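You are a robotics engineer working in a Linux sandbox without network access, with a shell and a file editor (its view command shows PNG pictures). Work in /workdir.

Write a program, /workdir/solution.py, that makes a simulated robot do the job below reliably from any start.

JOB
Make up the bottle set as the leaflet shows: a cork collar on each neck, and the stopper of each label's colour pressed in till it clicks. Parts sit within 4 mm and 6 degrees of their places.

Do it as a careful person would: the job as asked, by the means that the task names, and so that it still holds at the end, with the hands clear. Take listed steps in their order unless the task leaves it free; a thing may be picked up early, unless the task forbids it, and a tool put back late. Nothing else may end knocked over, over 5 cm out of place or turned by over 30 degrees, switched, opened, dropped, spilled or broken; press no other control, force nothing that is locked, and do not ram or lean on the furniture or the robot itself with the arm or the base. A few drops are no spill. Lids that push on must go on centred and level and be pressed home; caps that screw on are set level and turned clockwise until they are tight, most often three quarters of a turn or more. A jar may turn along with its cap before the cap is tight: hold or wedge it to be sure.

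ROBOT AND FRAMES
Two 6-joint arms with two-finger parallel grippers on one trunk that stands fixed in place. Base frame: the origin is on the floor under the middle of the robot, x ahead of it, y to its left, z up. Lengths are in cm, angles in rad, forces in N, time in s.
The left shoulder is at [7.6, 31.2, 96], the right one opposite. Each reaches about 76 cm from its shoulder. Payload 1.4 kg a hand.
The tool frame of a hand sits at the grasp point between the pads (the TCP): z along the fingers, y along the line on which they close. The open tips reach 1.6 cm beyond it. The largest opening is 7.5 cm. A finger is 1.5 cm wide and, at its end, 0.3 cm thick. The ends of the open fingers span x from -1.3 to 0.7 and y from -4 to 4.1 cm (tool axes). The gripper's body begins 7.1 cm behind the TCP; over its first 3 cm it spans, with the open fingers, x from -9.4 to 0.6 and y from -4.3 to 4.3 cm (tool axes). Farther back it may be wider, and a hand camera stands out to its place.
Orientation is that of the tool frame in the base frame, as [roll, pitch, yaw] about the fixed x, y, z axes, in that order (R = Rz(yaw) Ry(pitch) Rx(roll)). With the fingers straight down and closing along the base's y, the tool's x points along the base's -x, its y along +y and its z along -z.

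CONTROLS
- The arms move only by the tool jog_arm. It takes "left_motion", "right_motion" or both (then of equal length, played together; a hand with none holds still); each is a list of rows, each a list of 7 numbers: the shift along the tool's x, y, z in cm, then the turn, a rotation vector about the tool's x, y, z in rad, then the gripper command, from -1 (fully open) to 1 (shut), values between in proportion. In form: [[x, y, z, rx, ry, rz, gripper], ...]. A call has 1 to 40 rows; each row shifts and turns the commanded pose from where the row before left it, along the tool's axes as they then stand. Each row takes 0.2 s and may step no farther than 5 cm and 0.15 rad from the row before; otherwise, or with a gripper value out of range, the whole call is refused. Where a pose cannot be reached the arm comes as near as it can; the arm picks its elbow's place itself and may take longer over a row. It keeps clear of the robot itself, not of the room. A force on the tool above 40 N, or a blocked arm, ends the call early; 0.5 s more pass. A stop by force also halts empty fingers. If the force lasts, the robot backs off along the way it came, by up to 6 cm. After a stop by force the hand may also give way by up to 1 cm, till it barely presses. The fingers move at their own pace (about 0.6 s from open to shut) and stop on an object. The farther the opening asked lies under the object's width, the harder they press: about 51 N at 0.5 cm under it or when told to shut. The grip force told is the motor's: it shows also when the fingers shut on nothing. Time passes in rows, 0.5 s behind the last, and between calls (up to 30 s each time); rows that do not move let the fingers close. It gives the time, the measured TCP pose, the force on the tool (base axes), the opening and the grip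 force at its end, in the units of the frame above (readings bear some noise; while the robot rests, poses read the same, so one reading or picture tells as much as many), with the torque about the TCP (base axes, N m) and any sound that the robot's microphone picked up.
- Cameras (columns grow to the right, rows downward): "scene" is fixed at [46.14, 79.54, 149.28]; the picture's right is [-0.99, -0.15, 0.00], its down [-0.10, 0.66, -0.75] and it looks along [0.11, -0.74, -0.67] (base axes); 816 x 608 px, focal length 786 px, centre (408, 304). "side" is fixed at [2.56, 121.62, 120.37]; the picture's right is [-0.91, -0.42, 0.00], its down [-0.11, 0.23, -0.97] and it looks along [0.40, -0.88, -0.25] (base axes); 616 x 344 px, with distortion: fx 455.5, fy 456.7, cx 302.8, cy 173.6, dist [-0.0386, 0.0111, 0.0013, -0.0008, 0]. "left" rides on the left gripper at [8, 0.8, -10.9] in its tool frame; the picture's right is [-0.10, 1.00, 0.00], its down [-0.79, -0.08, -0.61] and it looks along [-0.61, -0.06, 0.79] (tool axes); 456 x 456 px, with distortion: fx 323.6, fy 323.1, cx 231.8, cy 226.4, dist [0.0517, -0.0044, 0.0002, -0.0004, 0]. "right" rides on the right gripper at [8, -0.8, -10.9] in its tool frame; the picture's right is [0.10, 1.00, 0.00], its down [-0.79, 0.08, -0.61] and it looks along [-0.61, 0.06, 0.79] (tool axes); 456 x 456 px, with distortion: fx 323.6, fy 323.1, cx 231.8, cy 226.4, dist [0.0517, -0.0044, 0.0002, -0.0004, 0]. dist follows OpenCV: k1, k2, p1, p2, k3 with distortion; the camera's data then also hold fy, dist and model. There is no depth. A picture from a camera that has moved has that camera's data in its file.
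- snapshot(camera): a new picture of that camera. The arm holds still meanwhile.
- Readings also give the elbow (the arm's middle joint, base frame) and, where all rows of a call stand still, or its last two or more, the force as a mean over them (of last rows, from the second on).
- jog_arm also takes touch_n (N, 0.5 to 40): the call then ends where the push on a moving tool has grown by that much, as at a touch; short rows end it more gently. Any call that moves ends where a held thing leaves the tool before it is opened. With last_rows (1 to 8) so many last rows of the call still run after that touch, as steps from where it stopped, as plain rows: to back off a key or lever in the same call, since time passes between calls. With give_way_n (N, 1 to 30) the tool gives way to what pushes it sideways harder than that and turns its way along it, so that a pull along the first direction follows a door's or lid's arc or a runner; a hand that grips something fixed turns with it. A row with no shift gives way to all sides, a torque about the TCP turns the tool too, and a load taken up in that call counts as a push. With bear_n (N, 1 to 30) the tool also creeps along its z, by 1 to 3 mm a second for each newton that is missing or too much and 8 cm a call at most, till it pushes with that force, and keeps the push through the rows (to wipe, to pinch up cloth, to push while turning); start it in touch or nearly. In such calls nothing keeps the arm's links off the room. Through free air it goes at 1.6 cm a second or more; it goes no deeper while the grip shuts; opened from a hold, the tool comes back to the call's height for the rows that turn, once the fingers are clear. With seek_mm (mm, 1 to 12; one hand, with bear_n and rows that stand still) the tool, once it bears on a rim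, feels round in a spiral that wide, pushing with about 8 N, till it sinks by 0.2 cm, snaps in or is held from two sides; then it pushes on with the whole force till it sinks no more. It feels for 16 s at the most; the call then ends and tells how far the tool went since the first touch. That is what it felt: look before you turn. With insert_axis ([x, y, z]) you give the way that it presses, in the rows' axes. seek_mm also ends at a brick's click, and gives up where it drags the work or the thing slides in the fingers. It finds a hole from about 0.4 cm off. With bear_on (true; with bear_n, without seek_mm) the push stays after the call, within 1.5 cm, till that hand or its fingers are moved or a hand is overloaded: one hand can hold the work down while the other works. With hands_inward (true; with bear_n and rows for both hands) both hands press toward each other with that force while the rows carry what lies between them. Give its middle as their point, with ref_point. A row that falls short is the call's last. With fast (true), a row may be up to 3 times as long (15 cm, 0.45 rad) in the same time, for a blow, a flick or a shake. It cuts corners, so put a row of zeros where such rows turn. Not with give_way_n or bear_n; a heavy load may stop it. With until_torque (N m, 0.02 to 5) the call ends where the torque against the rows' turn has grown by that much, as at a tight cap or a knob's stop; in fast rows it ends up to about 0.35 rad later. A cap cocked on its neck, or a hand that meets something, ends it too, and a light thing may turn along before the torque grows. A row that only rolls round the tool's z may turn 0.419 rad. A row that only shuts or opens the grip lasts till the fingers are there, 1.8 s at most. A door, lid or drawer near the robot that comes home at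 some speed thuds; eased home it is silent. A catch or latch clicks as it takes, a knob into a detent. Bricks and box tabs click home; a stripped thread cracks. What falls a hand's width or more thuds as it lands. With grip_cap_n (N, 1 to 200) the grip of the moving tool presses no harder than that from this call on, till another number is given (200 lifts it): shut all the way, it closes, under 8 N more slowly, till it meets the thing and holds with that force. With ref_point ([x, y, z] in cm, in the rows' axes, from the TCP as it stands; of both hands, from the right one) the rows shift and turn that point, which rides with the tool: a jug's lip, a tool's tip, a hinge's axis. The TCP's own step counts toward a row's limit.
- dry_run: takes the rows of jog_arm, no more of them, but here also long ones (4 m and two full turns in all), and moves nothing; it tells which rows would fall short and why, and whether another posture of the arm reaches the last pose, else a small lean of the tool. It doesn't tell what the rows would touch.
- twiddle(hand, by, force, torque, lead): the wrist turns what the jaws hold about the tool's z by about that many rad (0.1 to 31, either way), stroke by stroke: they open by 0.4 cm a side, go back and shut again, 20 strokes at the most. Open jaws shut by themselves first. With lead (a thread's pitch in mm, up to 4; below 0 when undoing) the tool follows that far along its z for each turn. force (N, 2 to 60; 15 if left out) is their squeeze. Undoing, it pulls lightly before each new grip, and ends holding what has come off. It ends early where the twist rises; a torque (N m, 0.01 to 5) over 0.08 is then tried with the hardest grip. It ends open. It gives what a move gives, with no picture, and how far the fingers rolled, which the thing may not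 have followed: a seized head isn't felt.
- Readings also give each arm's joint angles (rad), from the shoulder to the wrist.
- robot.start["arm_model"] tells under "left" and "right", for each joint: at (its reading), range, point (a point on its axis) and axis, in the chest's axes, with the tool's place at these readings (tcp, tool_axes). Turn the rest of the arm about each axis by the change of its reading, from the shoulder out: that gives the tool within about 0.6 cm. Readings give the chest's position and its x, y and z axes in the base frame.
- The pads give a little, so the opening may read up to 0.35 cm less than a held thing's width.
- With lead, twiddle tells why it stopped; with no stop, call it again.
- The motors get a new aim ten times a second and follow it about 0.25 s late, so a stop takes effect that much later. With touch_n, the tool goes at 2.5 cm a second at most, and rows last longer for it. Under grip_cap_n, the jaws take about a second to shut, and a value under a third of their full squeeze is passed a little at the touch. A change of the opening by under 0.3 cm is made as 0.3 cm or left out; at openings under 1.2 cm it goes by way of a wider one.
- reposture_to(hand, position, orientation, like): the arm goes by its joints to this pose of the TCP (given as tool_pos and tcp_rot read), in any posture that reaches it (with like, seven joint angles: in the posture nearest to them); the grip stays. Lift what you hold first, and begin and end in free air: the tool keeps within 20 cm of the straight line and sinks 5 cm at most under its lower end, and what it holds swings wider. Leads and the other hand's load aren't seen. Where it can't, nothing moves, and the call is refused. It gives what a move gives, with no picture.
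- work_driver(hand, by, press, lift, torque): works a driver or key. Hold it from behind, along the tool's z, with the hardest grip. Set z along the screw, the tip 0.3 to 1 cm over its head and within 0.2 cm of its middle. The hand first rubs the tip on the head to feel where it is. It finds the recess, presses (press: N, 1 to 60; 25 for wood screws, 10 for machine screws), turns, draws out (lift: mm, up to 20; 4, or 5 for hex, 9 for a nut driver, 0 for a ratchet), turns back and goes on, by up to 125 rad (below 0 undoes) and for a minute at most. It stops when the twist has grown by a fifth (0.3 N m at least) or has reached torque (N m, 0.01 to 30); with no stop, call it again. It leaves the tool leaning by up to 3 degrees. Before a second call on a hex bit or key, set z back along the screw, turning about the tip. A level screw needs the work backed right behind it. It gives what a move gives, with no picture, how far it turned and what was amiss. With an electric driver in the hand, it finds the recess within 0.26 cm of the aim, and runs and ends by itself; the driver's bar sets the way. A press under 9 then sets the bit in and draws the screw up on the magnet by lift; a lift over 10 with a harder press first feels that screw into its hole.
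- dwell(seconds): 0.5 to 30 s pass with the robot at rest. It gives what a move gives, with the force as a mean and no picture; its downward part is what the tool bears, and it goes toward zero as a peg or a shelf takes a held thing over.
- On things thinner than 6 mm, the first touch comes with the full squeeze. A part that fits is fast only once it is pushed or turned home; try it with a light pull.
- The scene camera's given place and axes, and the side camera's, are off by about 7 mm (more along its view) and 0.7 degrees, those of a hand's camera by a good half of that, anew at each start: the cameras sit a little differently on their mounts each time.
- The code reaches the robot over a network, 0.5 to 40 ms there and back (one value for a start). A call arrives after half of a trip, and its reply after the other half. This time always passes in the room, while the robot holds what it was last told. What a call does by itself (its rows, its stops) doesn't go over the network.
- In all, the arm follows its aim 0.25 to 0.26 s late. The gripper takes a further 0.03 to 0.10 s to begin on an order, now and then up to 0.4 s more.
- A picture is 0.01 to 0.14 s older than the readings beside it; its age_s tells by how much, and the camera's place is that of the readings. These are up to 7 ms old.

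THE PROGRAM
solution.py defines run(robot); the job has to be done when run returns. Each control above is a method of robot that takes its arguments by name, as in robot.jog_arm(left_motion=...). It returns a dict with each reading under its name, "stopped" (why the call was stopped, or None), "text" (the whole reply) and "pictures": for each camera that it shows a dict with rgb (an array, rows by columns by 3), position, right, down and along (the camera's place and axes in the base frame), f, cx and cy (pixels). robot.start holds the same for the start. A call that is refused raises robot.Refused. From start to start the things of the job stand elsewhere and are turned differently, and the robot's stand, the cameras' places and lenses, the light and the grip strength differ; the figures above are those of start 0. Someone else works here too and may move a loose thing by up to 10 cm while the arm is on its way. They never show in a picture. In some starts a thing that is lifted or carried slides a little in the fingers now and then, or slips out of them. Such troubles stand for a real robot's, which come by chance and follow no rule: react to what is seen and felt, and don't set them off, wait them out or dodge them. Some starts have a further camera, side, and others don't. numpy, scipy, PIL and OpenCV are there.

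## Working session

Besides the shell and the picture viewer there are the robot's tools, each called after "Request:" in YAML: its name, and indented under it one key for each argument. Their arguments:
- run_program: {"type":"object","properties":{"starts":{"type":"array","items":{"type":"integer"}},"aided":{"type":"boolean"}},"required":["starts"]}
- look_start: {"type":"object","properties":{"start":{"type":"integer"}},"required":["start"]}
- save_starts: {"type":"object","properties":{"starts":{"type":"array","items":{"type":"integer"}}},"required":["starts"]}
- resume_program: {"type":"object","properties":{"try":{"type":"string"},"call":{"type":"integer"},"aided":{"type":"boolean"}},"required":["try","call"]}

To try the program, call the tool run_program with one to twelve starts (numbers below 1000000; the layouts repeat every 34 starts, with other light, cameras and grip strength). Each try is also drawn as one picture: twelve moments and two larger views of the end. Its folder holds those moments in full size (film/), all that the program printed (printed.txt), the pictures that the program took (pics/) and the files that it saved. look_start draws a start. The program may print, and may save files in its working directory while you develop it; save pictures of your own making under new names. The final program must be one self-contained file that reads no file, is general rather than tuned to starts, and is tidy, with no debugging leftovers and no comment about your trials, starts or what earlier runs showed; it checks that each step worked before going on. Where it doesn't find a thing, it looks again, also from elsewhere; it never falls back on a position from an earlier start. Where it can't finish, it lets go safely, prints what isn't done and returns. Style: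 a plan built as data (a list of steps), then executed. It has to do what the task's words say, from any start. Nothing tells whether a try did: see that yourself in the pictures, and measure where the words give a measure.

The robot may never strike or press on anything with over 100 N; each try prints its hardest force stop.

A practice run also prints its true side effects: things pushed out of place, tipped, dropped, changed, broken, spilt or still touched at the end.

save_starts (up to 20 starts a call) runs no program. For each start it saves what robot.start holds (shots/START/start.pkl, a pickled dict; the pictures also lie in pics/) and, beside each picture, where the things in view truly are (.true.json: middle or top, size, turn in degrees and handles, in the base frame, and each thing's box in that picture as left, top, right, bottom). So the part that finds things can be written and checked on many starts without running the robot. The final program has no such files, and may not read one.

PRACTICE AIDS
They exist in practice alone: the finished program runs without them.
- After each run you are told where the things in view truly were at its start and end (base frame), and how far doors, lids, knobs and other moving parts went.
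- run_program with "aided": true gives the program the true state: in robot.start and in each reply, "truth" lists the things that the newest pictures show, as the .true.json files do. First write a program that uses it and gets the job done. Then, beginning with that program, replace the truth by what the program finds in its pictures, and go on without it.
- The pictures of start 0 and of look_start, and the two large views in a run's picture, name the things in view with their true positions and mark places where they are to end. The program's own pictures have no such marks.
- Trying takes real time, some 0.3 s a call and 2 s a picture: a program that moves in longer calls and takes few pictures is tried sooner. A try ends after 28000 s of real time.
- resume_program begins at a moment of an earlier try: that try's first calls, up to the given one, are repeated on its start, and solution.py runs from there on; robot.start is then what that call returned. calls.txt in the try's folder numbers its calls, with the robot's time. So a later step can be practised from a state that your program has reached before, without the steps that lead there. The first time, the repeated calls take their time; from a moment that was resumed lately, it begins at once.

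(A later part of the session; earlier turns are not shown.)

```bash
cd /workdir; cat tmp/lg.sh; W=200 tmp/lg.sh 035_start116 200 460
```

```text
#!/bin/bash
# lg.sh run_start t0 t1
awk -v a=$2 -v b=$3 '$1>=a && $1<=b' /workdir/runs/$1/log.txt | grep -v -E "${4:-zzzz}" | sed 's/  */ /g; s/\[ /[/g; s/ \]/]/g' | cut -c1-${W:-190}
 207.0 line_up off [-0.27 -0.15 2.93] F [0.5 0.8 -2.1] c-q [3 -6 -7 9 -2 -1] w 4.11
 207.0 miss [-0.22 -0.08]
 208.9 sink off [0.12 0.14 1.23] F [-2.7 0.8 0.4] c-q [2 21 -6 19 -7 1] w 4.11
 210.5 glide err [-0.09 -0.04 0.22] 0.7deg F [1.6 -0.6 6.4] off [0.04 0.13 0.12]
 211.8 lean_to off [0.09 0.11 0.12] F [-0.9 -0.4 5.4] c-q [-1 20 18 -13 -4 -1] w 4.11
 213.1 lean_to off [0.05 0.08 0.15] F [1.9 -0.8 2.6] c-q [-2 5 7 -15 -8 -2] w 4.11
 214.4 lean_to off F [-0.8 0.3 -0.4] c-q [-1 -2 -2 0 0 1] w 4.11
 215.8 set_opening off F [-2.3 0.2 -0.7] c-q [0 -2 -2 -1 0 0] arg 6.4 w 6.4
 218.4 glide err [0.18 0.11 -0.14] 0.5deg F [0.9 1.2 -4.]
 218.4 look 32 left brownB:0.84 blueB:0.73 clearB:0.58 C0:0.88 
 222.2 look 33 left stand:0.87 holder:0.95 greenB:0.82 brownB:0.82 blueB:0.75 clearB:0.58 redS:0.75 blackS:0.61 whiteS:0.77 yellowS:0.69 C0:0.88 C1:0.73 C2:0.92 C3:0.74 
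 231.8 VISIT put a collar on the green bottle right take pitch 15 cost 0.0 drop 0.0 open 6.3 ahead 0.0 lean 0 at [42.31 -37.07 74.] q [-0.21 0.59 1.94 0.36 1.55 -0.03] cpu 49
 234.7 look 34 right whiteS:0.67 C1:0.71 C3:0.68 
 237.3 glide err [-0.05 0.08 -0.02] 0.1deg F [0.3 -0.8 2.6]
 237.3 DOUBT -1 [-0.2 0.58 1.94 0.38 1.55 -0.02]
 237.3 look 35 right redS:0.53 C3:0.71 
 238.9 glide err [0. 0.17 -0.05] 0.2deg F [-0.2 -0.5 2.1]
 240.4 set_opening off F [-2.1 -0.4 4.] c-q [2 20 7 -5 7 4] arg 0 w 0.0
 242.4 set_opening off F [0.6 -0.4 1.4] c-q [3 22 6 -4 9 4] arg 6.3 w 6.29
 242.4 PRINT put a collar on the green bottle: the fingers did not close on the cork collar
 243.5 set_opening off F [2.5 0.6 1.7] c-q [-8 -11 10 9 6 3] arg 6.4 w 6.4
 244.6 set_opening off F [-0.8 0.4 1.1] c-q [3 22 5 -4 9 4] arg 6.3 w 6.29
 246.9 glide err [-0.16 -0.09 0.04] 0.3deg F [0.2 0.5 -3.1]
 249.6 look 36 right holder:0.90 redS:0.61 blackS:0.61 whiteS:0.67 C3:0.55 
 249.6 VISIT put a collar on the green bottle right take pitch 15 cost 0.0 drop 0.0 open 6.3 ahead 0.0 lean 0 at [42.58 -36.91 74.] q [-0.2 0.58 1.95 0.37 1.56 -0.01] cpu 59
 261.9 look 37 right redS:0.18 whiteS:0.51 C1:0.74 C3:0.71 
 267.1 glide err [0.14 0.2 -0.01] 0.2deg F [0.2 -0.7 2.9]
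 267.1 DOUBT -1 [-0.19 0.57 1.95 0.38 1.56 -0.01]
 267.1 look 38 right redS:0.43! C3:0.74 
 270.8 glide err [0.22 0.18 0.05] 0.3deg F [0. 0.4 2.9]
 272.3 set_opening off F [-2. 0.4 2.8] c-q [-8 16 12 -10 5 -9] arg 0 w 0.0
 273.9 set_opening off F [-0.7 0.5 2.9] c-q [-7 17 9 0 3 -7] arg 6.3 w 6.29
 273.9 PRINT put a collar on the green bottle: the fingers did not close on the cork collar
 275.0 set_opening off F [1.1 0.3 1.4] c-q [-4 -9 5 6 6 3] arg 6.4 w 6.4
 276.1 set_opening off F [-0.7 0.5 2.8] c-q [-7 17 8 1 3 -9] arg 6.3 w 6.29
 278.4 glide err [-0.18 -0.22 -0.14] 0.4deg F [-0.2 1. -3.5]
 281.1 look 39 right holder:0.91 redS:0.57 blackS:0.60 whiteS:0.60 C3:0.28 NEW C3[41.99 -37.22 74.65]
 290.5 look 40 scene stand:0.94 blueB:0.76 clearB:0.80 blackS:0.82 C0:0.89 C1:0.84 
 296.1 look 41 left holder:0.84 greenB:0.75 redS:0.76 blackS:0.83 whiteS:0.54 C3:0.83 
 304.6 VISIT put a collar on the green bottle right take pitch 15 cost 0.0 drop 0.0 open 6.3 ahead 0.0 lean 0 at [42.01 -37.23 74.] q [-0.21 0.57 1.97 0.37 1.65 0.31] cpu 75
 307.5 look 42 right redS:0.30 blackS:0.86 C3:0.73 
 310.1 glide err [0.16 0.1 0.13] 0.3deg F [1.8 0.7 2.8]
 310.1 DOUBT -1 [-0.21 0.56 1.97 0.37 1.64 0.31]
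 310.1 look 43 right redS:0.17! C3:0.75 
 314.1 glide err [0.05 -0.14 0.16] 0.3deg F [-0.3 1.4 3.3]
 315.7 set_opening off F [0.1 0.5 1.4] c-q [-1 21 10 -9 -7 -2] arg 0 w 0.0
 317.2 set_opening off F [0.3 -0.3 2.2] c-q [0 19 8 -5 -5 -1] arg 6.3 w 6.33
 317.2 PRINT put a collar on the green bottle: the fingers did not close on the cork collar
 318.3 set_opening off F [2.2 1.8 1.7] c-q [-3 -8 5 -7 8 5] arg 6.4 w 6.4
 319.4 set_opening off F [1.2 0. 2.4] c-q [0 19 6 -4 -5 -1] arg 6.3 w 6.33
 321.8 glide err [-0.24 0.13 -0.27] 0.7deg F [-0.3 -1.1 -3.5]
 324.4 look 44 right holder:0.92 redS:0.56 whiteS:0.61 C3:0.18 NEW C3[41.24 -37.5 74.65]
 330.3 look 45 scene stand:0.96 blueB:0.77 clearB:0.79 blackS:0.82 C0:0.89 C1:0.84 
 336.1 look 46 left holder:0.85 greenB:0.72 redS:0.70 blackS:0.83 whiteS:0.59 C3:0.77 
 344.6 VISIT put a collar on the green bottle right take pitch 15 cost 0.0 drop 0.0 open 6.3 ahead 0.0 lean 0 at [41.24 -37.52 74.] q [-0.22 0.55 2.02 0.34 1.64 0.3] cpu 86
 347.5 look 47 right redS:0.53 blackS:0.87 C3:0.72 
 350.1 glide err [-0.05 0.07 -0.06] 0.1deg F [0.4 0.9 1.9]
 350.1 DOUBT -1 [-0.22 0.54 2.02 0.34 1.63 0.3]
 350.1 look 48 right redS:0.27 C3:0.77 
 354.1 glide err [-0.09 0.01 -0.06] 0.1deg F [-1.7 0.9 2.5]
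 355.6 set_opening off F [0.7 0.9 2.5] c-q [-4 20 5 -7 7 4] arg 0 w 0.0
 357.2 set_opening off F [-0.1 -0.3 3.] c-q [-5 19 5 -6 6 4] arg 6.3 w 6.29
 357.2 PRINT put a collar on the green bottle: the fingers did not close on the cork collar
 358.3 set_opening off F [2.3 0.4 2.9] c-q [-1 -11 4 -5 8 -1] arg 6.4 w 6.4
 359.4 set_opening off F [-0.2 0. 2.2] c-q [-5 19 3 -5 6 4] arg 6.3 w 6.29
 361.8 glide err [-0.15 -0.08 -0.34] 0.3deg F [0.2 -0.9 -4.5]
 364.6 look 49 right holder:0.94 redS:0.68 whiteS:0.64 C3:0.03 NEW C3[44.66 -41.64 74.65]
 367.5 look 50 scene stand:0.96 blueB:0.79 clearB:0.79 blackS:0.83 C0:0.90 C1:0.84 
 373.2 look 51 left holder:0.85 greenB:0.75 redS:0.76 blackS:0.84 whiteS:0.53 C3:0.69 
 381.7 VISIT put a collar on the green bottle right take pitch 15 cost 0.0 drop 0.0 open 6.3 ahead 0.0 lean 0 at [44.67 -41.65 74.] q [-0.3 0.67 1.8 0.42 1.57 0.05] cpu 94
 384.8 look 52 right blackS:0.86 C3:0.79 
 387.3 glide err [-0.1 0.02 0.1] 0.2deg F [0.3 -1.5 1.9]
 387.3 look 53 right C3:0.68 
 388.6 glide err [0.1 0. 0.14] 0.5deg F [-1.5 -0.6 2.5]
 390.1 set_opening off F [-1.3 0. 4.] c-q [4 28 4 -10 15 7] arg 0 w 0.0
 392.1 set_opening off F [-1.7 -0.2 -0.3] c-q [4 30 6 -13 20 5] arg 6.3 w 6.25
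 392.1 PRINT put a collar on the green bottle: the fingers did not close on the cork collar
 393.2 set_opening off F [2.8 0.5 2.8] c-q [-9 -12 15 -13 6 -3] arg 6.4 w 6.4
 394.3 set_opening off F [-1.9 0.7 0.1] c-q [4 30 5 -11 20 5] arg 6.3 w 6.25
 396.6 glide err [0.04 0.21 -0.08] 0.2deg F [-0.2 -0.1 -3.7]
 399.3 look 54 right redS:0.60 whiteS:0.60 C1:0.67 C3:0.23 NEW C3[45.4 -41.09 74.65]
 407.1 look 55 scene stand:0.96 blueB:0.77 clearB:0.80 blackS:0.84 C0:0.90 C1:0.84 
 412.8 look 56 left holder:0.82 greenB:0.79 redS:0.81 blackS:0.83 whiteS:0.55 C3:0.73 
 421.0 VISIT put a collar on the green bottle right take pitch 15 cost 0.0 drop 0.0 open 6.3 ahead 0.0 lean 0 at [45.4 -41.09 74.] q [-0.29 0.69 1.77 0.43 1.58 0.07] cpu 103
 424.1 look 57 right blackS:0.84 C3:0.79 
 426.6 glide err [0.03 0.08 0.04] 0.2deg F [-0.8 0.5 1.8]
 426.6 look 58 right C3:0.64 
 427.9 glide err [0.03 0.02 0.1] 0.3deg F [1. 0.7 2.]
 429.6 set_opening off F [0. 0.4 3.1] c-q [-4 22 6 -5 8 -9] arg 0 w 0.0
 435.6 set_opening off F [-1.6 1.7 4.2] c-q [-4 21 7 -5 8 -8] arg 6.3 w 2.07
 435.6 PRINT put a collar on the green bottle: the fingers did not close on the cork collar
 436.7 set_opening off F [1.9 0.9 2.2] c-q [-5 -9 5 -6 7 -3] arg 6.4 w 6.4
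 437.8 set_opening off F [-2.5 2.1 4.1] c-q [-4 21 7 -5 8 -8] arg 6.3 w 2.07
 440.1 glide err [-0.1 -0.11 -0.18] 0.3deg F [-0.7 -0.4 -2.9]
 443.1 look 59 right holder:0.93 redS:0.57 blackS:0.82 whiteS:0.63 C1:0.65 C3:0.07! 
 451.3 look 60 scene stand:0.96 blueB:0.77 clearB:0.81 blackS:0.84 C0:0.90 C1:0.84 
 457.3 look 61 left holder:0.84 greenB:0.75 redS:0.80 blackS:0.82 whiteS:0.60 C1:0.79 C3:0.00! 
```

```bash
cd /workdir; export OMP_NUM_THREADS=1 OPENBLAS_NUM_THREADS=1; python3 tmp/ov.py 035_start116 34 35 38 43 53 58; cat src/9_job.py
```

```text
# ------------------------------------------------------------------ the job

@dataclass(eq=False)
class Step:
    """Puts a part into its seat, which is given as the place of its foot in the frame of its base."""
    stage: int
    words: str
    part: Thing
    base: Thing
    seat: tuple
    clicks: bool = False
    needs: list = field(default_factory=list)

    def rim(self):
        """How far the mouth of the seat lies over the seat."""
        return self.base.shape.height - self.seat[2]

    def pushes(self):
        """The forces, one after another, with which the part is pressed home."""
        return range(6, 48, 5) if self.clicks else (4, 8, 12, 16)

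    def spot(self):
        return Spot(self.base.pose() @ pose(self.seat), self.rim() + 0.8, self.base)

    def offset(self):
        """Where the part's foot is, from its seat."""
        return carry(inverse(self.base.pose()), self.part.position()) - self.seat

    def done(self):
        if self.part.parent is not self.base:
            return False
        lean = length(self.part.local()[:2, 2]) * self.part.shape.height
        return self.part.clicked if self.clicks else lean < 0.8 and self.offset()[2] < 0.35

    def due(self):
        return not self.done() and all(need.done() for need in self.needs)


@dataclass(eq=False)
class Fetch:
    """Brings a part from the end of the arms' reach to a handy place, before bottles in the stand bar the way."""
    words: str
    part: Thing
    stage, base = 0, None

    def spot(self):
        return None

    def due(self):
        distance = min(length((self.part.position() - arm_root(side))[:2]) for side in SIDES.values())
        return self.part.sightings > 0 and not isinstance(self.part.parent, Thing) and distance > 66


def make_plan(scene):
    """The leaflet's steps: bottles from the far end of the stand on, then collars, then stoppers."""
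    holes = carry(scene.stand.pose(), np.outer(HOLES, X))
    collars = sorted(scene.collars, key=lambda collar: collar.position()[1])
    ranks = np.argsort(np.argsort(holes[:, 1]))
    plan = [Fetch(f"bring the {part.name} nearer", part) for part in scene.collars + scene.stoppers]
    for index in np.argsort(-length(holes - arm_root(1))):
        bottle, collar, stopper = scene.bottles[index], collars[ranks[index]], scene.stoppers[index]
        stand_up = Step(1, f"stand the {bottle.name} in its hole", bottle, scene.stand, (HOLES[index], 0, 0.8))
        slip_on = Step(2, f"put a collar on the {bottle.name}", collar, bottle, (0, 0, 7.8), needs=[stand_up])
        press_in = Step(3, f"press the {stopper.name} into the {bottle.name}", stopper, bottle, (0, 0, 9.3),
                        clicks=True, needs=[stand_up, slip_on])
        plan += [stand_up, slip_on, press_in]
    return sorted(plan, key=lambda step: step.stage)


class Job:
    """Carries out steps with the arms, checking each move against pictures and readings."""
    AIMS = ((0, 0), (0, 0), (-0.22, 0), (0.22, 0), (0, 0.18), (0, -0.18))  # outward and across, for each try
    SEATED_DOUBTS = {BOTTLE: (0.06, 0.06, 0.03, 0.003, 0.003, 0), COLLAR: (0.08, 0.08, 0.08, 0.01, 0.01, 0),
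                     STOPPER: (0.02, 0.02, 0.04, 0.003, 0.003, 0)}
    SWEEP = ((25, 55), (55, 50), (62, 22), (55, -5), (30, 0), (27, 28))  # for the left arm; the right one mirrors it
    ROUNDS, ATTEMPTS, MOVES, SECONDS = 3, 7, 6, 2500

    def __init__(self, robot):
        self.scene = Scene(robot)
        self.arms, self.belief = self.scene.arms, self.scene.belief
        self.failed, self.barred = [], []

    # moving about

    def lookout(self, arm, heading, radius, height, pitch):
        """A high pose that faces a heading; the arm swings outward only as far as the room is known to be free."""
        room = arm.room - abs(arm_root(arm.side)[1]) - 4
        swing = arm.side * min(arm.side * heading, np.arcsin(min(room / (radius + 14), 1)))
        place = arm_root(arm.side) * (1, 1, 0) + (radius * np.cos(swing), radius * np.sin(swing), height)
        return pose(place, tool_rotation(heading, pitch))

    @staticmethod
    def outline_of(arm):
        """Balls that stand for the open hand and what it holds."""
        held = [part_balls(arm.load.shape, arm.load.local())] if arm.load else []
        return np.vstack([hand_balls(FULL_OPENING), *held])

    def route(self, arm, goal):
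        """Joint readings that lead to a high pose above the things, drawn in as far as the leaflet requires."""
        balls = self.outline_of(arm)
        tall = Obstacles(thing for thing in self.scene.obstacles() if thing.shape in (LEAFLET, KEEP_OUT))
        end, drawn_in = arm.linkage.solve(goal), arm.linkage.solve(self.lookout(arm, 0, 25, 104, 0.3))
        if end is None:
            raise Obstruction(f"the {arm.name} arm cannot reach there")
        routes = []
        for pull in (0.0, 0.4, 1.0):
            route, gap = [], np.inf
            for share in np.linspace(0, 1, 13)[1:-1]:
                joints = arm.joints + share * (end - arm.joints)
                joints[1:4] += pull * min(1, 3 * share, 3 - 3 * share) * (drawn_in - joints)[1:4]
                tool = arm.linkage.pose_at(joints)
                joints[1] -= max(0, CEILING - 0.5 - lowest(balls, tool)) / length(tool[:2, 3] - arm_root(arm.side)[:2])
                gap = min(gap, tall.gap(carry(arm.linkage.pose_at(joints), balls[:, :3]), balls[:, 3]))
                route.append(joints)
            routes.append((min(gap, 2.5) - 0.2 * pull, route + [end]))
        return max(routes, key=lambda option: option[0])[1]

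    def travel(self, arm, goal):
        self.clear_for(arm)
        arm.sync()
        arm.parked = False
        arm.follow(self.route(arm, goal))

    def clear_for(self, worker):
        """Parks the other arms at the sides."""
        for arm in self.arms:
            if arm is not worker and not arm.parked:
                arm.sync()
                arm.follow(self.route(arm, self.lookout(arm, 0.6 * arm.side, 18, 103, 0.17)))
                arm.parked = True

    # looking

    def look_from(self, arm=None, goal=None):
        """Takes a picture with a hand's camera from a pose, or else of the whole table with the arms out of the way."""
        try:
            self.clear_for(arm)
            if arm and not arm.passes(self.route(arm, goal)):
                return
            if arm:
                self.travel(arm, goal)
        except Obstruction as obstruction:
            print(f"on the way to a look: {obstruction}")
        self.scene.look(arm.name if arm else "scene")

    def look_at(self, target, arm, swing=0.0, radius=None):
        """Points a hand's camera at a place on the table and takes a picture."""
        way = target[:2] - arm_root(arm.side)[:2]
        heading = np.clip(np.arctan2(way[1], way[0]) + swing, -1.3, 1.3)
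        radius = radius or np.clip(length(way) - 17, 18, 42)
        self.look_from(arm, self.lookout(arm, heading, radius, 104, np.interp(length(way), (40, 60), (0.18, 0.3))))

    def nearest_first(self, place):
        return sorted(self.arms, key=lambda arm: length(place[:2] - arm_root(arm.side)[:2]))

    def views_of(self, thing):
        """Targets, arms and swings for looking round a thing's last place, then all over the table if it is gone."""
        last, from_afar = thing.position()[:2], (np.zeros(2), None, 0.0)
        near, far = self.nearest_first(last)
        views = [(last, near, 0.0), from_afar, (last, far, 0.0), (last, near, 0.3), (last, near, -0.3)]
        sweep = [(np.array([x, y * arm.side]), arm, 0.0) for arm in (near, far) for x, y in self.SWEEP]
        return (views if last.any() else [from_afar]) + ([] if thing.sightings else sweep)

    def locate(self, thing):
        """Looks from more and more places till a thing has been seen from two; tells whether its place is known."""
        taken = []
        while (thing.missed or thing.sightings < (1 if thing.shape is LEAFLET else 2)) and len(taken) < 20:
            if len(taken) == 4 and thing.missed and thing.shape.walls and not thing.parent:
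                thing.lose()
            fresh = [view for view in self.views_of(thing)
                     if not any(view[1:] == old[1:] and length(view[0] - old[0]) < 6 for old in taken)]
            if not fresh:
                break
            self.scene.thorough = bool(taken)
            taken.append(fresh[0])
            target, arm, swing = fresh[0]
            if arm:
                self.look_at(target, arm, swing)
            else:
                self.look_from()
        self.scene.thorough = False
        return thing.sightings > 0 and not thing.missed

    def survey(self):
        """Finds all things, and the front of the stand."""
        scene = self.scene
        self.look_from()
        for arm, heading in itertools.product(self.arms, (-0.6, 0.25)):
            self.look_from(arm, self.lookout(arm, heading * arm.side, 22, 106, 0.35))
        for thing in scene.things:
            self.locate(thing)
        if not scene.stand.sightings:
            raise Setback("the stand is nowhere to be seen")
        for radius, arm in itertools.product((18, 30), self.arms):
            if scene.plate_evidence < 0.3:
                self.look_at(scene.stand.position(), arm, radius=radius)
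        if scene.plate_evidence < 0.05:
            raise Setback("the front of the stand cannot be told")

    def check(self, arm, thing):
        """Takes a picture with a hand's camera; the work goes on only if all is as it was planned for."""
        for moved in self.scene.look(arm.name):
            nearby = length((moved.position() - arm.pose()[:3, 3])[:2]) < 25
            if nearby or moved is thing or (thing and thing.rides(moved)):
                raise Setback(f"the {moved.name} is not where it was")
        for needed in self.scene.things:
            if needed.missed and thing and (needed is thing or thing.rides(needed)):
                raise Setback(f"the {needed.name} is not to be seen")
        if thing and arm.load and arm.load.missed:
            raise Misfit(f"the {arm.load.name} has turned in the fingers")

    # handling

    def holder_of(self, part):
        return next((arm for arm in self.arms if arm.load is part), None)

    def allowed(self, visit, step):
        """Whether the robot would let the arm down to its work, and let it press there."""
        arm, force = visit.arm, 0.6 * max(step.pushes()) if visit.spot.base else 0.0
        try:
            way = [*self.route(arm, visit.perch), *arm.straight(visit.perch, visit.lifted),
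                   *arm.straight(visit.lifted, visit.work())]
        except Obstruction:
            return False
        return arm.passes(way + [way[-1] + arm.overreach(way[-1], force)])

    def next_visit(self, step, to_table=False):
        """The first visit of the best next move of a step's part that the robot can follow."""
        part, goal = step.part, step.spot()
        choices = [(1,) if to_table else (0, 1), (2,)] if self.holder_of(part) else [(0, 1, 2)]
        for tiers, margins in itertools.product(choices, MARGINS):
            seated = goal and part.parent is step.base
            start = Spot(part.pose(), goal.rise, step.base) if seated else Spot(part.pose(), leans=margins.leans)
            for _ in range(5):
                planner = Planner(self.arms, self.scene.obstacles(), part, margins, self.barred)
                visits = planner.next_visits(None if planner.holder else start, goal, self.scene.free_places(), tiers)
                if not visits:
                    break
                self.clear_for(visits[0].arm)
                refused = [visit for visit in visits if not self.allowed(visit, step)]
                if not refused:
                    return visits[0]
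                self.barred += refused
        raise DeadEnd(f"no hand has a way for the {part.name}")

    def come_to(self, visit, thing):
        self.travel(visit.arm, visit.perch)
        self.check(visit.arm, thing)
        visit.arm.way_out = [visit.lifted, visit.perch]

    def grip(self, part, visit):
        arm = visit.arm

        def work(height=0.0):
            return shifted(part.pose() @ visit.spin @ inverse(visit.hold), Z * height)

        if not part.parent:
            self.belief.loosen(part.block, slack(part.shape, part.pose(), 0.0, 0.15))
        arm.opening = visit.opening
        self.come_to(visit, part)
        arm.glide(work(visit.spot.rise), work(0.5))
        self.check(arm, part)
        for _ in range(3):
            arm.glide(work(), free=False)
            error = length((carry(arm.pose(), PINCH) - carry(work(), PINCH)) * (0.55, 0.55, 1))
            if error < 0.27:
                break
        if error > 0.6:
            raise Obstruction(f"the hand did not get down to the {part.name}")
        arm.set_opening(0)
        if not arm.holds(part.shape):
            arm.set_opening(visit.opening)
            part.missed = True
            raise Setback(f"the fingers did not close on the {part.name}")
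        seen = inverse(arm.pose()) @ part.pose()
        pinch = carry(seen, Z * GRIP_HEIGHT[part.shape.name]) * (1, 0, 1)
        hold = hold_for(part.shape, np.arctan2(-seen[0, 2], -seen[2, 2]), pinch=pinch)
        part.attach(arm.linkage, hold, (0.1, 0.04, 0.06, 0.008, 0.02, 0))
        off_middle = np.sqrt(max(0, part.shape.radius ** 2 - (arm.width / 2 + 0.08) ** 2))
        self.belief.loosen(part.block, off_middle * np.c_[np.r_[0.7 * hold[:3, 0], 0, 0, 0], np.r_[0, 0, 0, 0.2 * Y]])
        arm.load, part.sightings = part, max(part.sightings, 2)

    def let_go(self, visit, base, place, doubts, clicked=False):
        arm, part = visit.arm, visit.arm.load
        part.attach(base, place, doubts)
        arm.load, part.missed, part.clicked = None, False, clicked
        arm.ease()
        arm.set_opening(visit.opening)

    def set_down(self, part, visit):
        """Leaves the part on the table, to be taken again in another way."""
        arm, place = visit.arm, visit.spot.place @ visit.spin

        def work(height):
            return shifted(place @ inverse(part.local()), Z * (height + visit.drop))

        self.come_to(visit, None)
        arm.glide(work(1.2), work(0.7))
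        self.check(arm, None)
        arm.glide(work(-0.15), free=False)
        arm.press([2])
        place[:2, 3] = part.position()[:2]
        self.let_go(visit, None, place, slack(part.shape, place, 0.3, 0.1))

    def jostle(self, base):
        """Allows for what a touch may have done to the stand and to a bottle in it."""
        self.belief.loosen(self.scene.stand.block, (0.06, 0.06, 0, 0, 0, 0.004))
        if base.shape is BOTTLE:
            self.belief.loosen(base.block, (0.04, 0.04, 0, 0.002, 0.002, 0))

    def enter(self, step, visit):
        """Brings the held part into the mouth of its seat, trying afresh where it lands on the rim."""
        arm, part, rim = visit.arm, step.part, step.rim()
        self.come_to(visit, step.base)
        for outward, across in self.AIMS:
            arm.glide(*(self.over_seat(step, visit, rim + height) for height in (1.8, 0.8)))
            self.check(arm, step.base)
            mouth = carry(step.base.pose(), step.seat + Z * rim)
            away = unit((mouth - arm_root(arm.side)) * (1, 1, 0))
            mouth += (outward + 0.03) * away + across * np.cross(Z, away)
            arm.line_up(part.local()[:3, 3], mouth, 0.12 if part.shape is BOTTLE else 0.07)
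            arm.sink(part.local()[:3, 3], mouth[2] - 1.3)
            if step.offset()[2] > rim - 0.5:
                arm.lean_to(arm.command + 2.5 * arm.levers(arm.joints) / arm.STIFFNESS)
            self.jostle(step.base)
            if step.offset()[2] < rim - 0.5:
                return
            arm.ease()
            arm.linkage.doubt()
        raise Misfit(f"the {part.name} does not find its way in")

    @staticmethod
    def over_seat(step, visit, height):
        """The tool's pose that holds the part at a height over its seat."""
        return shifted(step.spot().place, Z * height) @ visit.spin @ inverse(step.part.local())

    def seat(self, step, visit):
        """Lowers the held part into its seat, presses it home and lets go."""
        arm, part = visit.arm, step.part
        arm.glide(self.over_seat(step, visit, -0.1), pace=0.25, free=False)
        try:
            arm.press(step.pushes(), lambda: arm.heard_click or step.offset()[2] < (-1.8 if step.clicks else 0.25))
        except Setback:
            if not arm.heard_click:
                raise
        self.jostle(step.base)
        if not (arm.heard_click if step.clicks else step.offset()[2] < 0.5):
            raise Setback(f"the {part.name} does not go home")
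        self.let_go(visit, step.base, pose(step.seat), self.SEATED_DOUBTS[part.shape], arm.heard_click)

    def recover(self, step, setback):
        """Brings the hands up after a setback, and notes where a part that has left them may be."""
        print(f"{step.words}: {setback}")
        if step.base and self.holder_of(step.part) and length(step.offset()) < step.rim():
            step.base.missed = True
        for arm in self.arms:
            for _ in range(4):
                if arm.load and not arm.holds(arm.load.shape):
                    over_seat = step.base and arm.load is step.part and length(step.offset()[:2]) < 1.0
                    arm.load.lose()
                    if over_seat:
                        step.part.attach(step.base, pose(step.seat), (0.1, 0.1, 0.3, 0.03, 0.03, 0))
                        step.part.sightings = 1
                    arm.load, arm.opening = None, max(arm.width, 2 * arm.load.shape.radius + 0.8)
                try:
                    arm.set_opening(0 if arm.load else arm.opening)
                    arm.withdraw()
                    break
                except Setback:
                    continue

    def attempt(self, step):
        """Makes one move after another till the step is done."""
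        for _ in range(self.MOVES):
            for thing in filter(None, (self.scene.stand, step.base, step.part)):
                if not self.holder_of(thing) and not self.locate(thing):
                    raise DeadEnd(f"the {thing.name} is nowhere to be seen")
            if step.due():
                self.pay(self.next_visit(step), step)
            if not step.due():
                return

    def pay(self, visit, step):
        """Takes, seats or sets down the part; a visit that stops the arm or fails twice is not tried again."""
        arm = visit.arm
        arm.heard_click = False
        try:
            if not arm.load:
                self.grip(step.part, visit)
            elif visit.spot.base:
                self.enter(step, visit)
            else:
                self.set_down(step.part, visit)
            if visit.spot.base:
                self.seat(step, visit)
            arm.withdraw()
        except Setback as setback:
            if isinstance(setback, Obstruction) or any(visit.resembles(other) for other in self.failed):
                self.barred.append(visit)
            self.failed.append(visit)
            raise
        self.scene.look(arm.name)

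    def abandon(self, arm):
        """Lowers a part as far as there is room under the hand, and lets go of it."""
        part, top, balls = arm.load, arm.pose(), self.outline_of(arm)
        obstacles = Obstacles(thing for thing in self.scene.obstacles() if thing is not part)
        depths = np.arange(lowest(balls, top) - TABLE_HEIGHT - 0.2, 0, -0.5)
        ends = (shifted(top, -Z * depth) for depth in depths)
        arm.way_out = [top]
        arm.glide(next((end for end in ends if obstacles.sweep(balls, top, end) > 0.3), top), free=False)
        part.lose()
        arm.load = None
        arm.set_opening(FULL_OPENING)
        arm.withdraw()

    def empty_hand(self, step):
        """Sets a step's part down on the table if a hand still holds it."""
        stuck = False
        for count in range(self.ATTEMPTS):
            arm = self.holder_of(step.part)
            if not arm:
                return
            try:
                if stuck:
                    self.abandon(arm)
                else:
                    self.pay(self.next_visit(step, to_table=True), step)
            except Setback as setback:
                self.recover(step, setback)
                stuck = isinstance(setback, DeadEnd) or count >= self.ATTEMPTS - 3

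    def pursue(self, step):
        """Works on a step till it is done or has failed too often; the hands end empty."""
        for _ in range(self.ATTEMPTS):
            if not step.due() or self.overdue():
                break
            try:
                self.attempt(step)
            except Setback as setback:
                self.recover(step, setback)
                if isinstance(setback, DeadEnd):
                    break
                if isinstance(setback, Misfit):
                    self.empty_hand(step)
        self.empty_hand(step)

    def overdue(self):
        return max(arm.reply["t"] for arm in self.arms) > self.SECONDS

    def review(self, plan):
        """Looks at the stand; a step whose part has left its seat is due again."""
        stand = self.scene.stand
        self.look_at(stand.position(), self.nearest_first(stand.position())[0])
        for step in plan:
            if step.base and step.done() and self.locate(stand):
                self.locate(step.part)

    def execute(self, plan):
        for stage in sorted({step.stage for step in plan}):
            steps = [step for step in plan if step.stage == stage or (step.base and step.stage < stage)]
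            for _ in range(self.ROUNDS):
                if not any(step.due() for step in steps) or self.overdue():
                    break
                self.failed, self.barred = [], []
                for step in steps:
                    self.pursue(step)
                self.review(steps)


def run(robot):
    job, plan = Job(robot), []
    try:
        job.survey()
        plan = make_plan(job.scene)
        job.execute(plan)
        job.clear_for(None)
    except Setback as setback:
        print("stopped:", setback)
    for words in [step.words for step in plan if step.base and not step.done()] if plan else ["the whole job"]:
        print("not done:", words)
```

View /workdir/tmp/a.png

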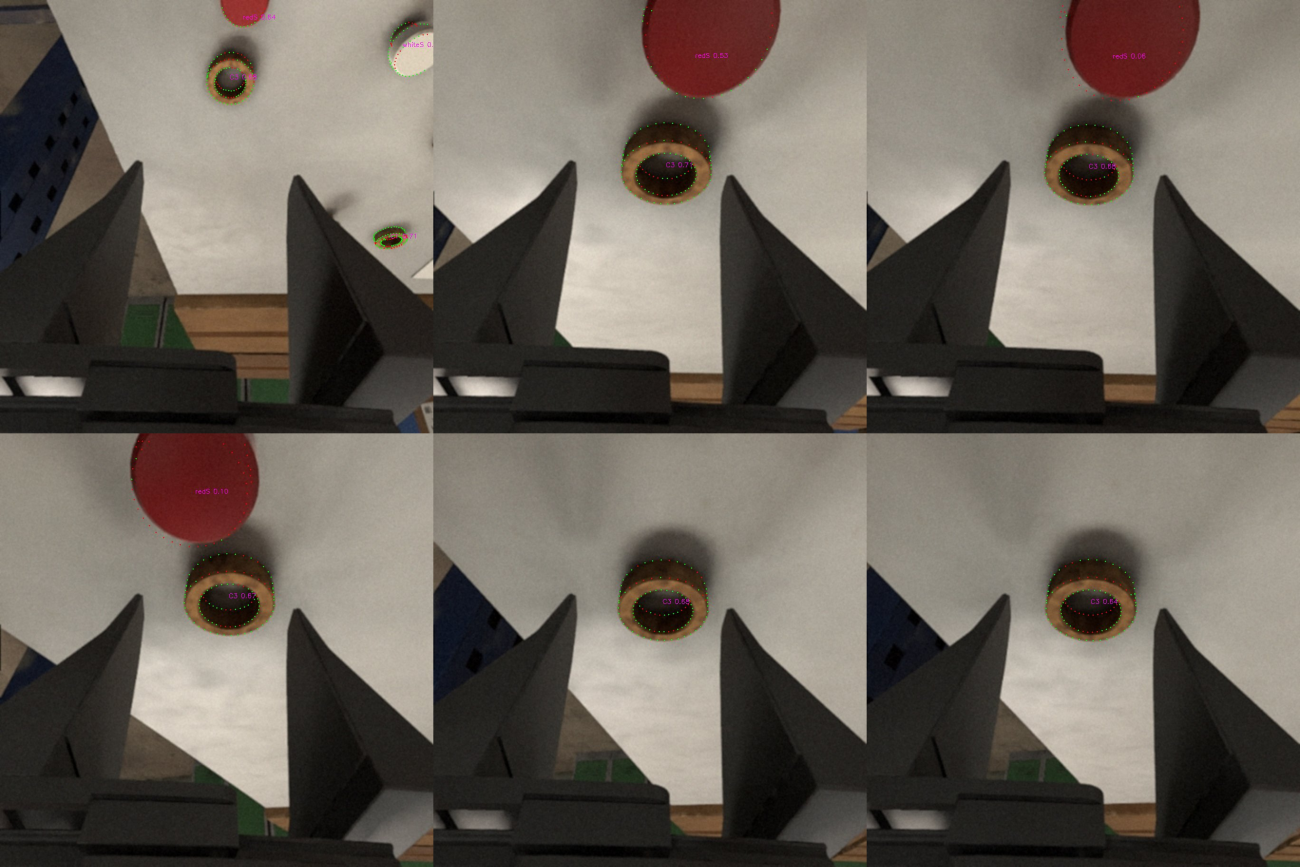

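```bash
cd /workdir; cat src/3_belief.py src/8_scene.py
```

```text
# ------------------------------------------------------------------ belief

class Belief:
    """A joint Gaussian over everything uncertain, handed out in blocks."""

    def __init__(self):
        self.mean, self.cov = np.zeros(0), np.zeros((0, 0))

    def claim(self, sigma, mean=0.0):
        block = slice(len(self.mean), len(self.mean) + len(sigma))
        self.mean = np.r_[self.mean, np.zeros(len(sigma)) + mean]
        self.cov = block_diag(self.cov, np.diag(np.square(sigma)))
        return block

    def reset(self, block, sigma):
        self.mean[block] = 0
        self.cov[block, :] = self.cov[:, block] = 0
        self.loosen(block, sigma)

    def loosen(self, block, sigma):
        """Adds doubt: sigma is one figure for each number, or a matrix with a column for each cause."""
        causes = np.diag(sigma) if np.ndim(sigma) == 1 else sigma
        self.cov[block, block] += causes @ causes.T


class Frame:
    """An uncertain pose that rides on a parent frame, or stands in the room."""

    def __init__(self, belief, parent=None, home=np.eye(4), sigma=np.zeros(6)):
        self.belief, self.parent, self.home = belief, parent, home
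        self.block = belief.claim(sigma)

    def attach(self, parent, home, sigma):
        self.parent, self.home = parent, home
        self.belief.reset(self.block, sigma)

    def local(self):
        error = self.belief.mean[self.block]
        return pose(self.home[:3, 3] + error[:3], turn(error[3:]) @ self.home[:3, :3])

    def pose(self):
        return self.parent.pose() @ self.local() if self.parent else self.local()

    def position(self):
        return self.pose()[:3, 3]

    def motions(self):
        """How the frame moves with each number of the belief."""
        motions = self.parent.motions() if self.parent else np.zeros((6, len(self.belief.mean)))
        motions[:, self.block] += twists(self.position(), self.parent.pose()[:3, :3] if self.parent else np.eye(3))
        return motions


class Thing(Frame):
    """A thing on the table, in a hand or on another thing; its paints are the colours of its shape's patches."""

    def __init__(self, belief, shape, colour="", paints=()):
        super().__init__(belief)
        self.shape, self.paints, self.name = shape, paints, f"{colour} {shape.name}".strip()
        self.rivals, self.sightings, self.missed, self.clicked = [], 0, False, False
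        self.found_from, self.last_sure, self.mirages = np.zeros(3), np.eye(4), []

    def attach(self, parent, home, sigma):
        super().attach(parent, home, sigma)
        self.clicked = False

    def rides(self, other):
        return self.parent is other or (isinstance(self.parent, Thing) and self.parent.rides(other))

    def lose(self):
        """Gives up the pose, but keeps the last place to search from; a find that nothing bore out was a mirage."""
        if self.sightings == 1:
            self.mirages.append(self.pose())
        else:
            self.last_sure = self.pose()
        self.attach(None, self.last_sure, np.zeros(6))
        self.sightings, self.missed = 0, True

    def doubt(self):
        """Allows that the thing sits high or askew in its seat."""
        self.belief.loosen(self.block, (0.1, 0.1, 0.6, 0.08, 0.08, 0))

    def middle(self):
        return carry(self.pose(), Z * self.shape.height / 2)


class Linkage:
    """Where an arm's tool truly is, given what its motors read.

    The errors are those of the arm's root, and for each joint an offset, a yield under the arm's
    weight, play toward the side that it is pushed to, and a remainder that is new after each move.
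    An offset that bends the wrist goes with a shift of the root, which leaves the fingertips in place.
    """
    ROOT = (0, 0, -0.2, 0, -0.0165, 0), (0.25, 0.35, 0.15, 0.004, 0.006, 0.005)
    OFFSET = (0.004, 0.003, 0.002, 0, 0, 0), (0.006, 0.005, 0.005, 0.005, 0.03, 0.05)
    BENT_WRIST = (1.3, 0, -0.24, 0, 0, 0, 0, 0, 0, 0.054, 0, 0)
    YIELD = (0, 0.0008, 0.0004, 0.0045, 0.016, 0), (0, 0.0003, 0.0006, 0.002, 0.007, 0.004)
    PLAY = (-0.0029, -0.00065, -0.0003, -0.0005, -0.0014, -0.0009), (0.0008,) * 6
    REMAINDER = (0.0008, 0.0007, 0.0008, 0.0012, 0.0012, 0.0012)

    def __init__(self, belief, side):
        self.belief, self.side = belief, side
        self.root = Frame(belief, None, pose(arm_root(side) + self.ROOT[0][:3], turn(self.ROOT[0][3:])), self.ROOT[1])
        self.terms = [belief.claim(sigma, mean) for mean, sigma in (self.OFFSET, self.YIELD, self.PLAY)]
        self.terms.append(belief.claim(self.REMAINDER))
        belief.loosen(slice(self.root.block.start, self.terms[0].stop), np.c_[list(self.BENT_WRIST)])
        self.joints = self.factors = None

    def observe(self, joints, pushed):
        if self.joints is not None and np.abs(joints - self.joints).max() > 0.001:
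            self.belief.reset(self.terms[-1], self.REMAINDER)
        self.joints, self.factors = joints, self.factors_at(joints, pushed)

    def doubt(self):
        """Takes back some of what has been learned about the joints."""
        self.belief.loosen(self.terms[0], (0.005, 0.005, 0.005, 0.012, 0.015, 0.02))
        self.belief.loosen(self.terms[1], (0, 0, 0, 0.003, 0.01, 0.02))

    def factors_at(self, joints, pushed):
        return 1.0, gravity_torques(*forward(self.side, joints)), pushed, 1.0

    def errors(self, factors):
        return sum(self.belief.mean[term] * factor for term, factor in zip(self.terms, factors))

    def mounting(self):
        return self.root.pose() @ pose(-arm_root(self.side))

    def pose_at(self, joints):
        return self.mounting() @ forward(self.side, joints + self.errors(self.factors))[0]

    def pose(self):
        return self.pose_at(self.joints)

    def joint_motions(self):
        _, points, directions = forward(self.side, self.joints + self.errors(self.factors))
        mounting = self.mounting()
        directions = directions @ mounting[:3, :3].T
        return np.vstack([np.cross(carry(mounting, points), directions).T, directions.T])

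    def motions(self):
        motions, by_joint = self.root.motions(), self.joint_motions()
        for term, factor in zip(self.terms, self.factors):
            motions[:, term] += by_joint * factor
        return motions

    def solve(self, tool, pushed=None):
        """What the motors must read for the tool to be there; rough unless the joints' push is given."""
        joints = backward(self.side, inverse(self.mounting()) @ tool)
        if joints is None:
            return None
        readings = joints - self.errors((*self.factors[:2], 0, 0))
        return readings if pushed is None else joints - self.errors(self.factors_at(readings, pushed)[:3])


# ------------------------------------------------------------------ the scene

SET = (("green", "red"), ("brown", "black"), ("blue", "white"), ("clear", "yellow"))  # glass and label, from the left


class Scene:
    """All that is known of the table, kept up to date from pictures."""

    def __init__(self, robot):
        self.robot, self.belief = robot, Belief()
        belief, pictures = self.belief, robot.start["pictures"]
        self.arms = [Arm(robot, belief, name) for name in SIDES]
        fixed = pictures["scene"]
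        axes = Rotation.from_matrix(np.c_[fixed["right"], fixed["down"], fixed["along"]]).as_matrix()
        self.cameras = {arm.name: arm.camera for arm in self.arms}
        self.cameras["scene"] = Frame(belief, None, pose(fixed["position"], axes), [0.7] * 3 + [0.01] * 3)
        self.trunk, self.keep_out = Thing(belief, TRUNK), Thing(belief, KEEP_OUT)
        self.leaflet = Thing(belief, LEAFLET, paints=("ink", "white"))
        self.stand = Thing(belief, STAND, paints=("dark wood", "hollow", "table"))
        self.holder = Thing(belief, HOLDER, paints=("pale wood", "hollow", "table"))
        self.bottles = [Thing(belief, BOTTLE, glass, (label, glass)) for glass, label in SET]
        self.stoppers = [Thing(belief, STOPPER, label, (label, "cork")) for _, label in SET]
        self.collars = [Thing(belief, COLLAR, "cork", ("cork",)) for _ in SET]
        for kind in (self.bottles, self.stoppers):
            for thing in kind:
                thing.rivals = [other for other in kind if other is not thing]
        self.things = [self.stand, self.holder, self.leaflet, *self.bottles, *self.stoppers, *self.collars]
        self.plate_evidence, self.thorough, self.footprints = 0.0, False, []
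        for arm in self.arms:
            track(Picture(pictures[arm.name], arm.camera), [arm.hand], [])

    def known(self):
        return [thing for thing in self.things if thing.sightings]

    def obstacles(self):
        return self.known() + [self.keep_out]

    def blockers(self, picture):
        links = [arm.links for arm in self.arms if arm.camera is not picture.camera]
        return self.known() + [self.trunk] + [arm.hand for arm in self.arms] + links

    def look(self, camera):
        """Takes a picture and brings the belief up to date; returns the things that turned up in a new place."""
        picture = Picture(self.robot.snapshot(camera=camera)["pictures"][camera], self.cameras[camera])
        for arm in self.arms:
            if arm.load and arm.name == camera:
                self.watch_load(picture, arm)
        loads = [arm.load for arm in self.arms]
        traces = self.follow(picture, [thing for thing in self.known() if thing not in (self.leaflet, *loads)])
        turned_up = [thing for thing in traces if thing.shape.holes and self.realign(picture, thing)]
        merits = {thing: self.verdict(picture, trace) for thing, trace in traces.items() if thing not in turned_up}
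        merits = {thing: float(merit) for thing, merit in merits.items() if merit is not None}
        for thing, merit in merits.items():
            thing.missed = merit < 0.18
            thing.sightings += merit > 0.3 and length(picture.camera.position() - thing.found_from) > 3
            if thing.sightings > 1:
                thing.mirages = []
            elif thing.missed:
                thing.lose()
        for thing in self.things:
            doubtful = not thing.sightings or thing.missed or (merits.get(thing, 1) < 0.45 and not thing.parent)
            if doubtful and thing not in loads and self.search(picture, thing, merits.get(thing, 0)):
                turned_up.append(thing)
        self.footprints += [thing.position()[:2] for thing in merits if thing.sightings == 2 and thing.parent is None]
        for arm in self.arms:
            arm.room = max([arm.room] + [arm.side * y + 10 for _, y in self.footprints])
        if self.stand in turned_up:
            self.plate_evidence = min(self.plate_evidence, 0.1)
        empty = not any(bottle.rides(self.stand) for bottle in self.bottles)
        if empty and self.stand.sightings and not self.stand.missed:
            self.read_plate(picture)
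        return turned_up

    def verdict(self, picture, trace):
        """How well a picture bears out a thing's place and colours, or None where it cannot tell."""
        thing, familiar = trace.thing, trace.thing.sightings >= 2
        near = length(picture.camera.position() - thing.middle()) < 25
        if trace.share < 0.5 or not (near or steep(picture, thing.middle())):
            return trace.support if familiar and trace.share > 0.25 and trace.support > 0.55 else None
        if trace.end_on and (thing.shape is BOTTLE or (familiar and trace.support < 0.45)):
            return trace.support if trace.support < 0.1 or (familiar and trace.support > 0.45) else None
        paint = paint_match(picture, thing, self.blockers(picture))
        burnt_out = (picture.sample(trace.pixels).min(1) > 245).mean() > 0.4
        if burnt_out and paint > 0.8 and trace.support < 0.35:
            return None
        return trace.support * (max(paint, trace.support) if familiar else paint)

    def follow(self, picture, things):
        """Tracks the things; where they are off, it tries if doubting the arm or their seating explains that."""
        belief, linkage = self.belief, picture.camera.parent

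        def agreement(traces, witnesses):
            heard = [traces[thing] for thing in witnesses if thing in traces and not traces[thing].end_on]
            shares = np.array([trace.share for trace in heard])
            return shares @ [trace.support for trace in heard] / shares.sum() if shares.sum() > 0.25 else np.nan

        prior = belief.mean.copy(), belief.cov.copy()
        traces = track(picture, things, self.blockers(picture))
        outcome, suspects = (belief.mean, belief.cov), [(linkage, things)] if linkage else []
        suspects += [(thing, [thing] + [rider for rider in things if rider.rides(thing)])
                     for thing in traces if thing.parent]
        for suspect, witnesses in suspects:
            before = agreement(traces, witnesses)
            if before < 0.5:
                belief.mean, belief.cov = prior[0].copy(), prior[1].copy()
                suspect.doubt()
                retried = track(picture, things, self.blockers(picture))
                if agreement(retried, witnesses) > max(0.58, before + 0.2):
                    return retried
                belief.mean, belief.cov = outcome
        return traces

    def realign(self, picture, thing):
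        """Shifts a board that was matched a hole or more off, as a further hole beyond an end shows; tells if so."""
        holes, blockers = thing.shape.holes, self.blockers(picture)
        pitch = holes[1] - holes[0]
        for end, step in ((holes[0], -pitch), (holes[-1], pitch)):
            count = next((k for k in range(3) if not shows_hole(picture, thing, end + (k + 1) * step, blockers)), 3)
            if count:
                thing.home = shifted(thing.home, thing.pose()[:3, 0] * count * step)
                self.belief.loosen(thing.block, (0.3, 0.3, 0, 0, 0, 0.02))
                thing.sightings, thing.found_from = 1, picture.camera.position()
                return True
        return False

    def watch_load(self, picture, arm):
        """Finds how the part now sits between the fingers, where it may have slid."""
        belief, part, down = self.belief, arm.load, -arm.pose()[2, :3]
        swing = np.r_[np.cross(Y, part.local()[:3, 3] - PINCH), Y]
        prior, outcomes = (belief.mean, belief.cov), []
        for slide, angle in ((0.08, 0.012), (0.6, 0.15)):
            belief.mean, belief.cov = prior[0].copy(), prior[1].copy()
            causes = np.c_[np.r_[down * slide, 0, 0, 0], np.r_[X * slide / 3, 0, 0, 0], swing * angle]
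            belief.loosen(part.block, causes)
            trace = track(picture, [part], self.blockers(picture)).get(part)
            outcomes.append((trace.support if trace else 0.0, belief.mean, belief.cov))
            if outcomes[0][0] > 0.7:
                break
        slid = outcomes[0][0] < 0.4 or outcomes[-1][0] > outcomes[0][0] + 0.15
        support, belief.mean, belief.cov = outcomes[-1 if slid else 0]
        part.missed = support < 0.3

    def search(self, picture, thing, merit_now):
        """Looks for a thing that is not where it was; tells whether it turned up somewhere else."""
        shape, known = thing.shape, thing.sightings or thing.missed
        blockers = [other for other in self.blockers(picture)
                    if other is not thing and (other.parent or not other.missed)]
        tilts = shape.tilts + shape.slants if known else shape.tilts if self.thorough else shape.tilts[:1]
        anywhere = not thing.sightings or (self.thorough and thing.parent)
        merit, place = find(picture, thing, blockers, tilts, np.inf if anywhere else 15.0)
        if merit < max(0.6 if thing.parent else 0.36 if self.thorough else 0.45, merit_now + 0.15):
            return False
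        step = inverse(thing.pose()) @ place
        if thing.parent and length(step[:2, 3]) < 2 * shape.radius:
            return False
        moved = not thing.sightings or length(step[:3, 3]) > 0.7 or step[2, 2] < 0.95
        doubts = slack(shape, place, 5.0, 0.3) if thing is not self.leaflet else (5, 5, 1, 0.04, 0.04, 0.3)
        if moved:
            thing.last_sure = thing.pose() if thing.sightings > 1 else thing.last_sure
            thing.sightings, thing.found_from = 1, picture.camera.position()
        elif shape.walls:
            place = place @ pose(rotation=turn(Z * np.arctan2(step[0, 1], step[0, 0])))  # keeps planned grips valid
        thing.attach(None, place, doubts)
        thing.missed = False
        drop = fit(self.belief, [Trace(picture, thing, blockers + [thing])], self.belief.mean.copy(), (2, 2))[0]
        self.belief.cov = self.belief.cov - drop
        return moved

    def read_plate(self, picture):
        """Weighs which long side of the stand bears the brass plate, and keeps that side toward the stand's -y."""
        place, eye, blockers = self.stand.pose(), picture.camera.position(), self.blockers(picture)
        for sign in (1, -1):
            middle, ends = (carry(place, [(x, -3.85 * sign, z) for x in xs for z in (1.1, 1.5, 1.9)])
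                            for xs in ((-4, -3, -1.5, 0, 1.5, 3, 4), (-12, -9, -7, 7, 9, 12)))
            middle, ends = (points[picture.covers(points) & ~hidden(points, eye, blockers, self.stand)]
                            for points in (middle, ends))
            squareness = -sign * unit(eye - place[:3, 3]) @ place[:3, 1]
            if len(middle) >= 9 and len(ends) >= 6 and squareness > 0.2:
                brass = picture.likeness("brass", middle).mean() - picture.likeness("brass", ends).mean()
                self.plate_evidence += sign * (brass - 0.2) * min(1, squareness / 0.4)
        if self.plate_evidence < 0:
            self.stand.home, self.plate_evidence = self.stand.home @ HALF_TURN, -self.plate_evidence

    def free_places(self):
        """Places that must be on the table, because they lie amid things that stood on it; the handiest come first."""
        planes, grid = ConvexHull(self.footprints).equations, table_grid(5.0)[:, :2]
        grid = grid[(grid @ planes[:, :2].T + planes[:, 2]).max(1) < -1.5]
        return grid[np.argsort(length((grid - (38, 0)) * (1, 1.3)))]
```

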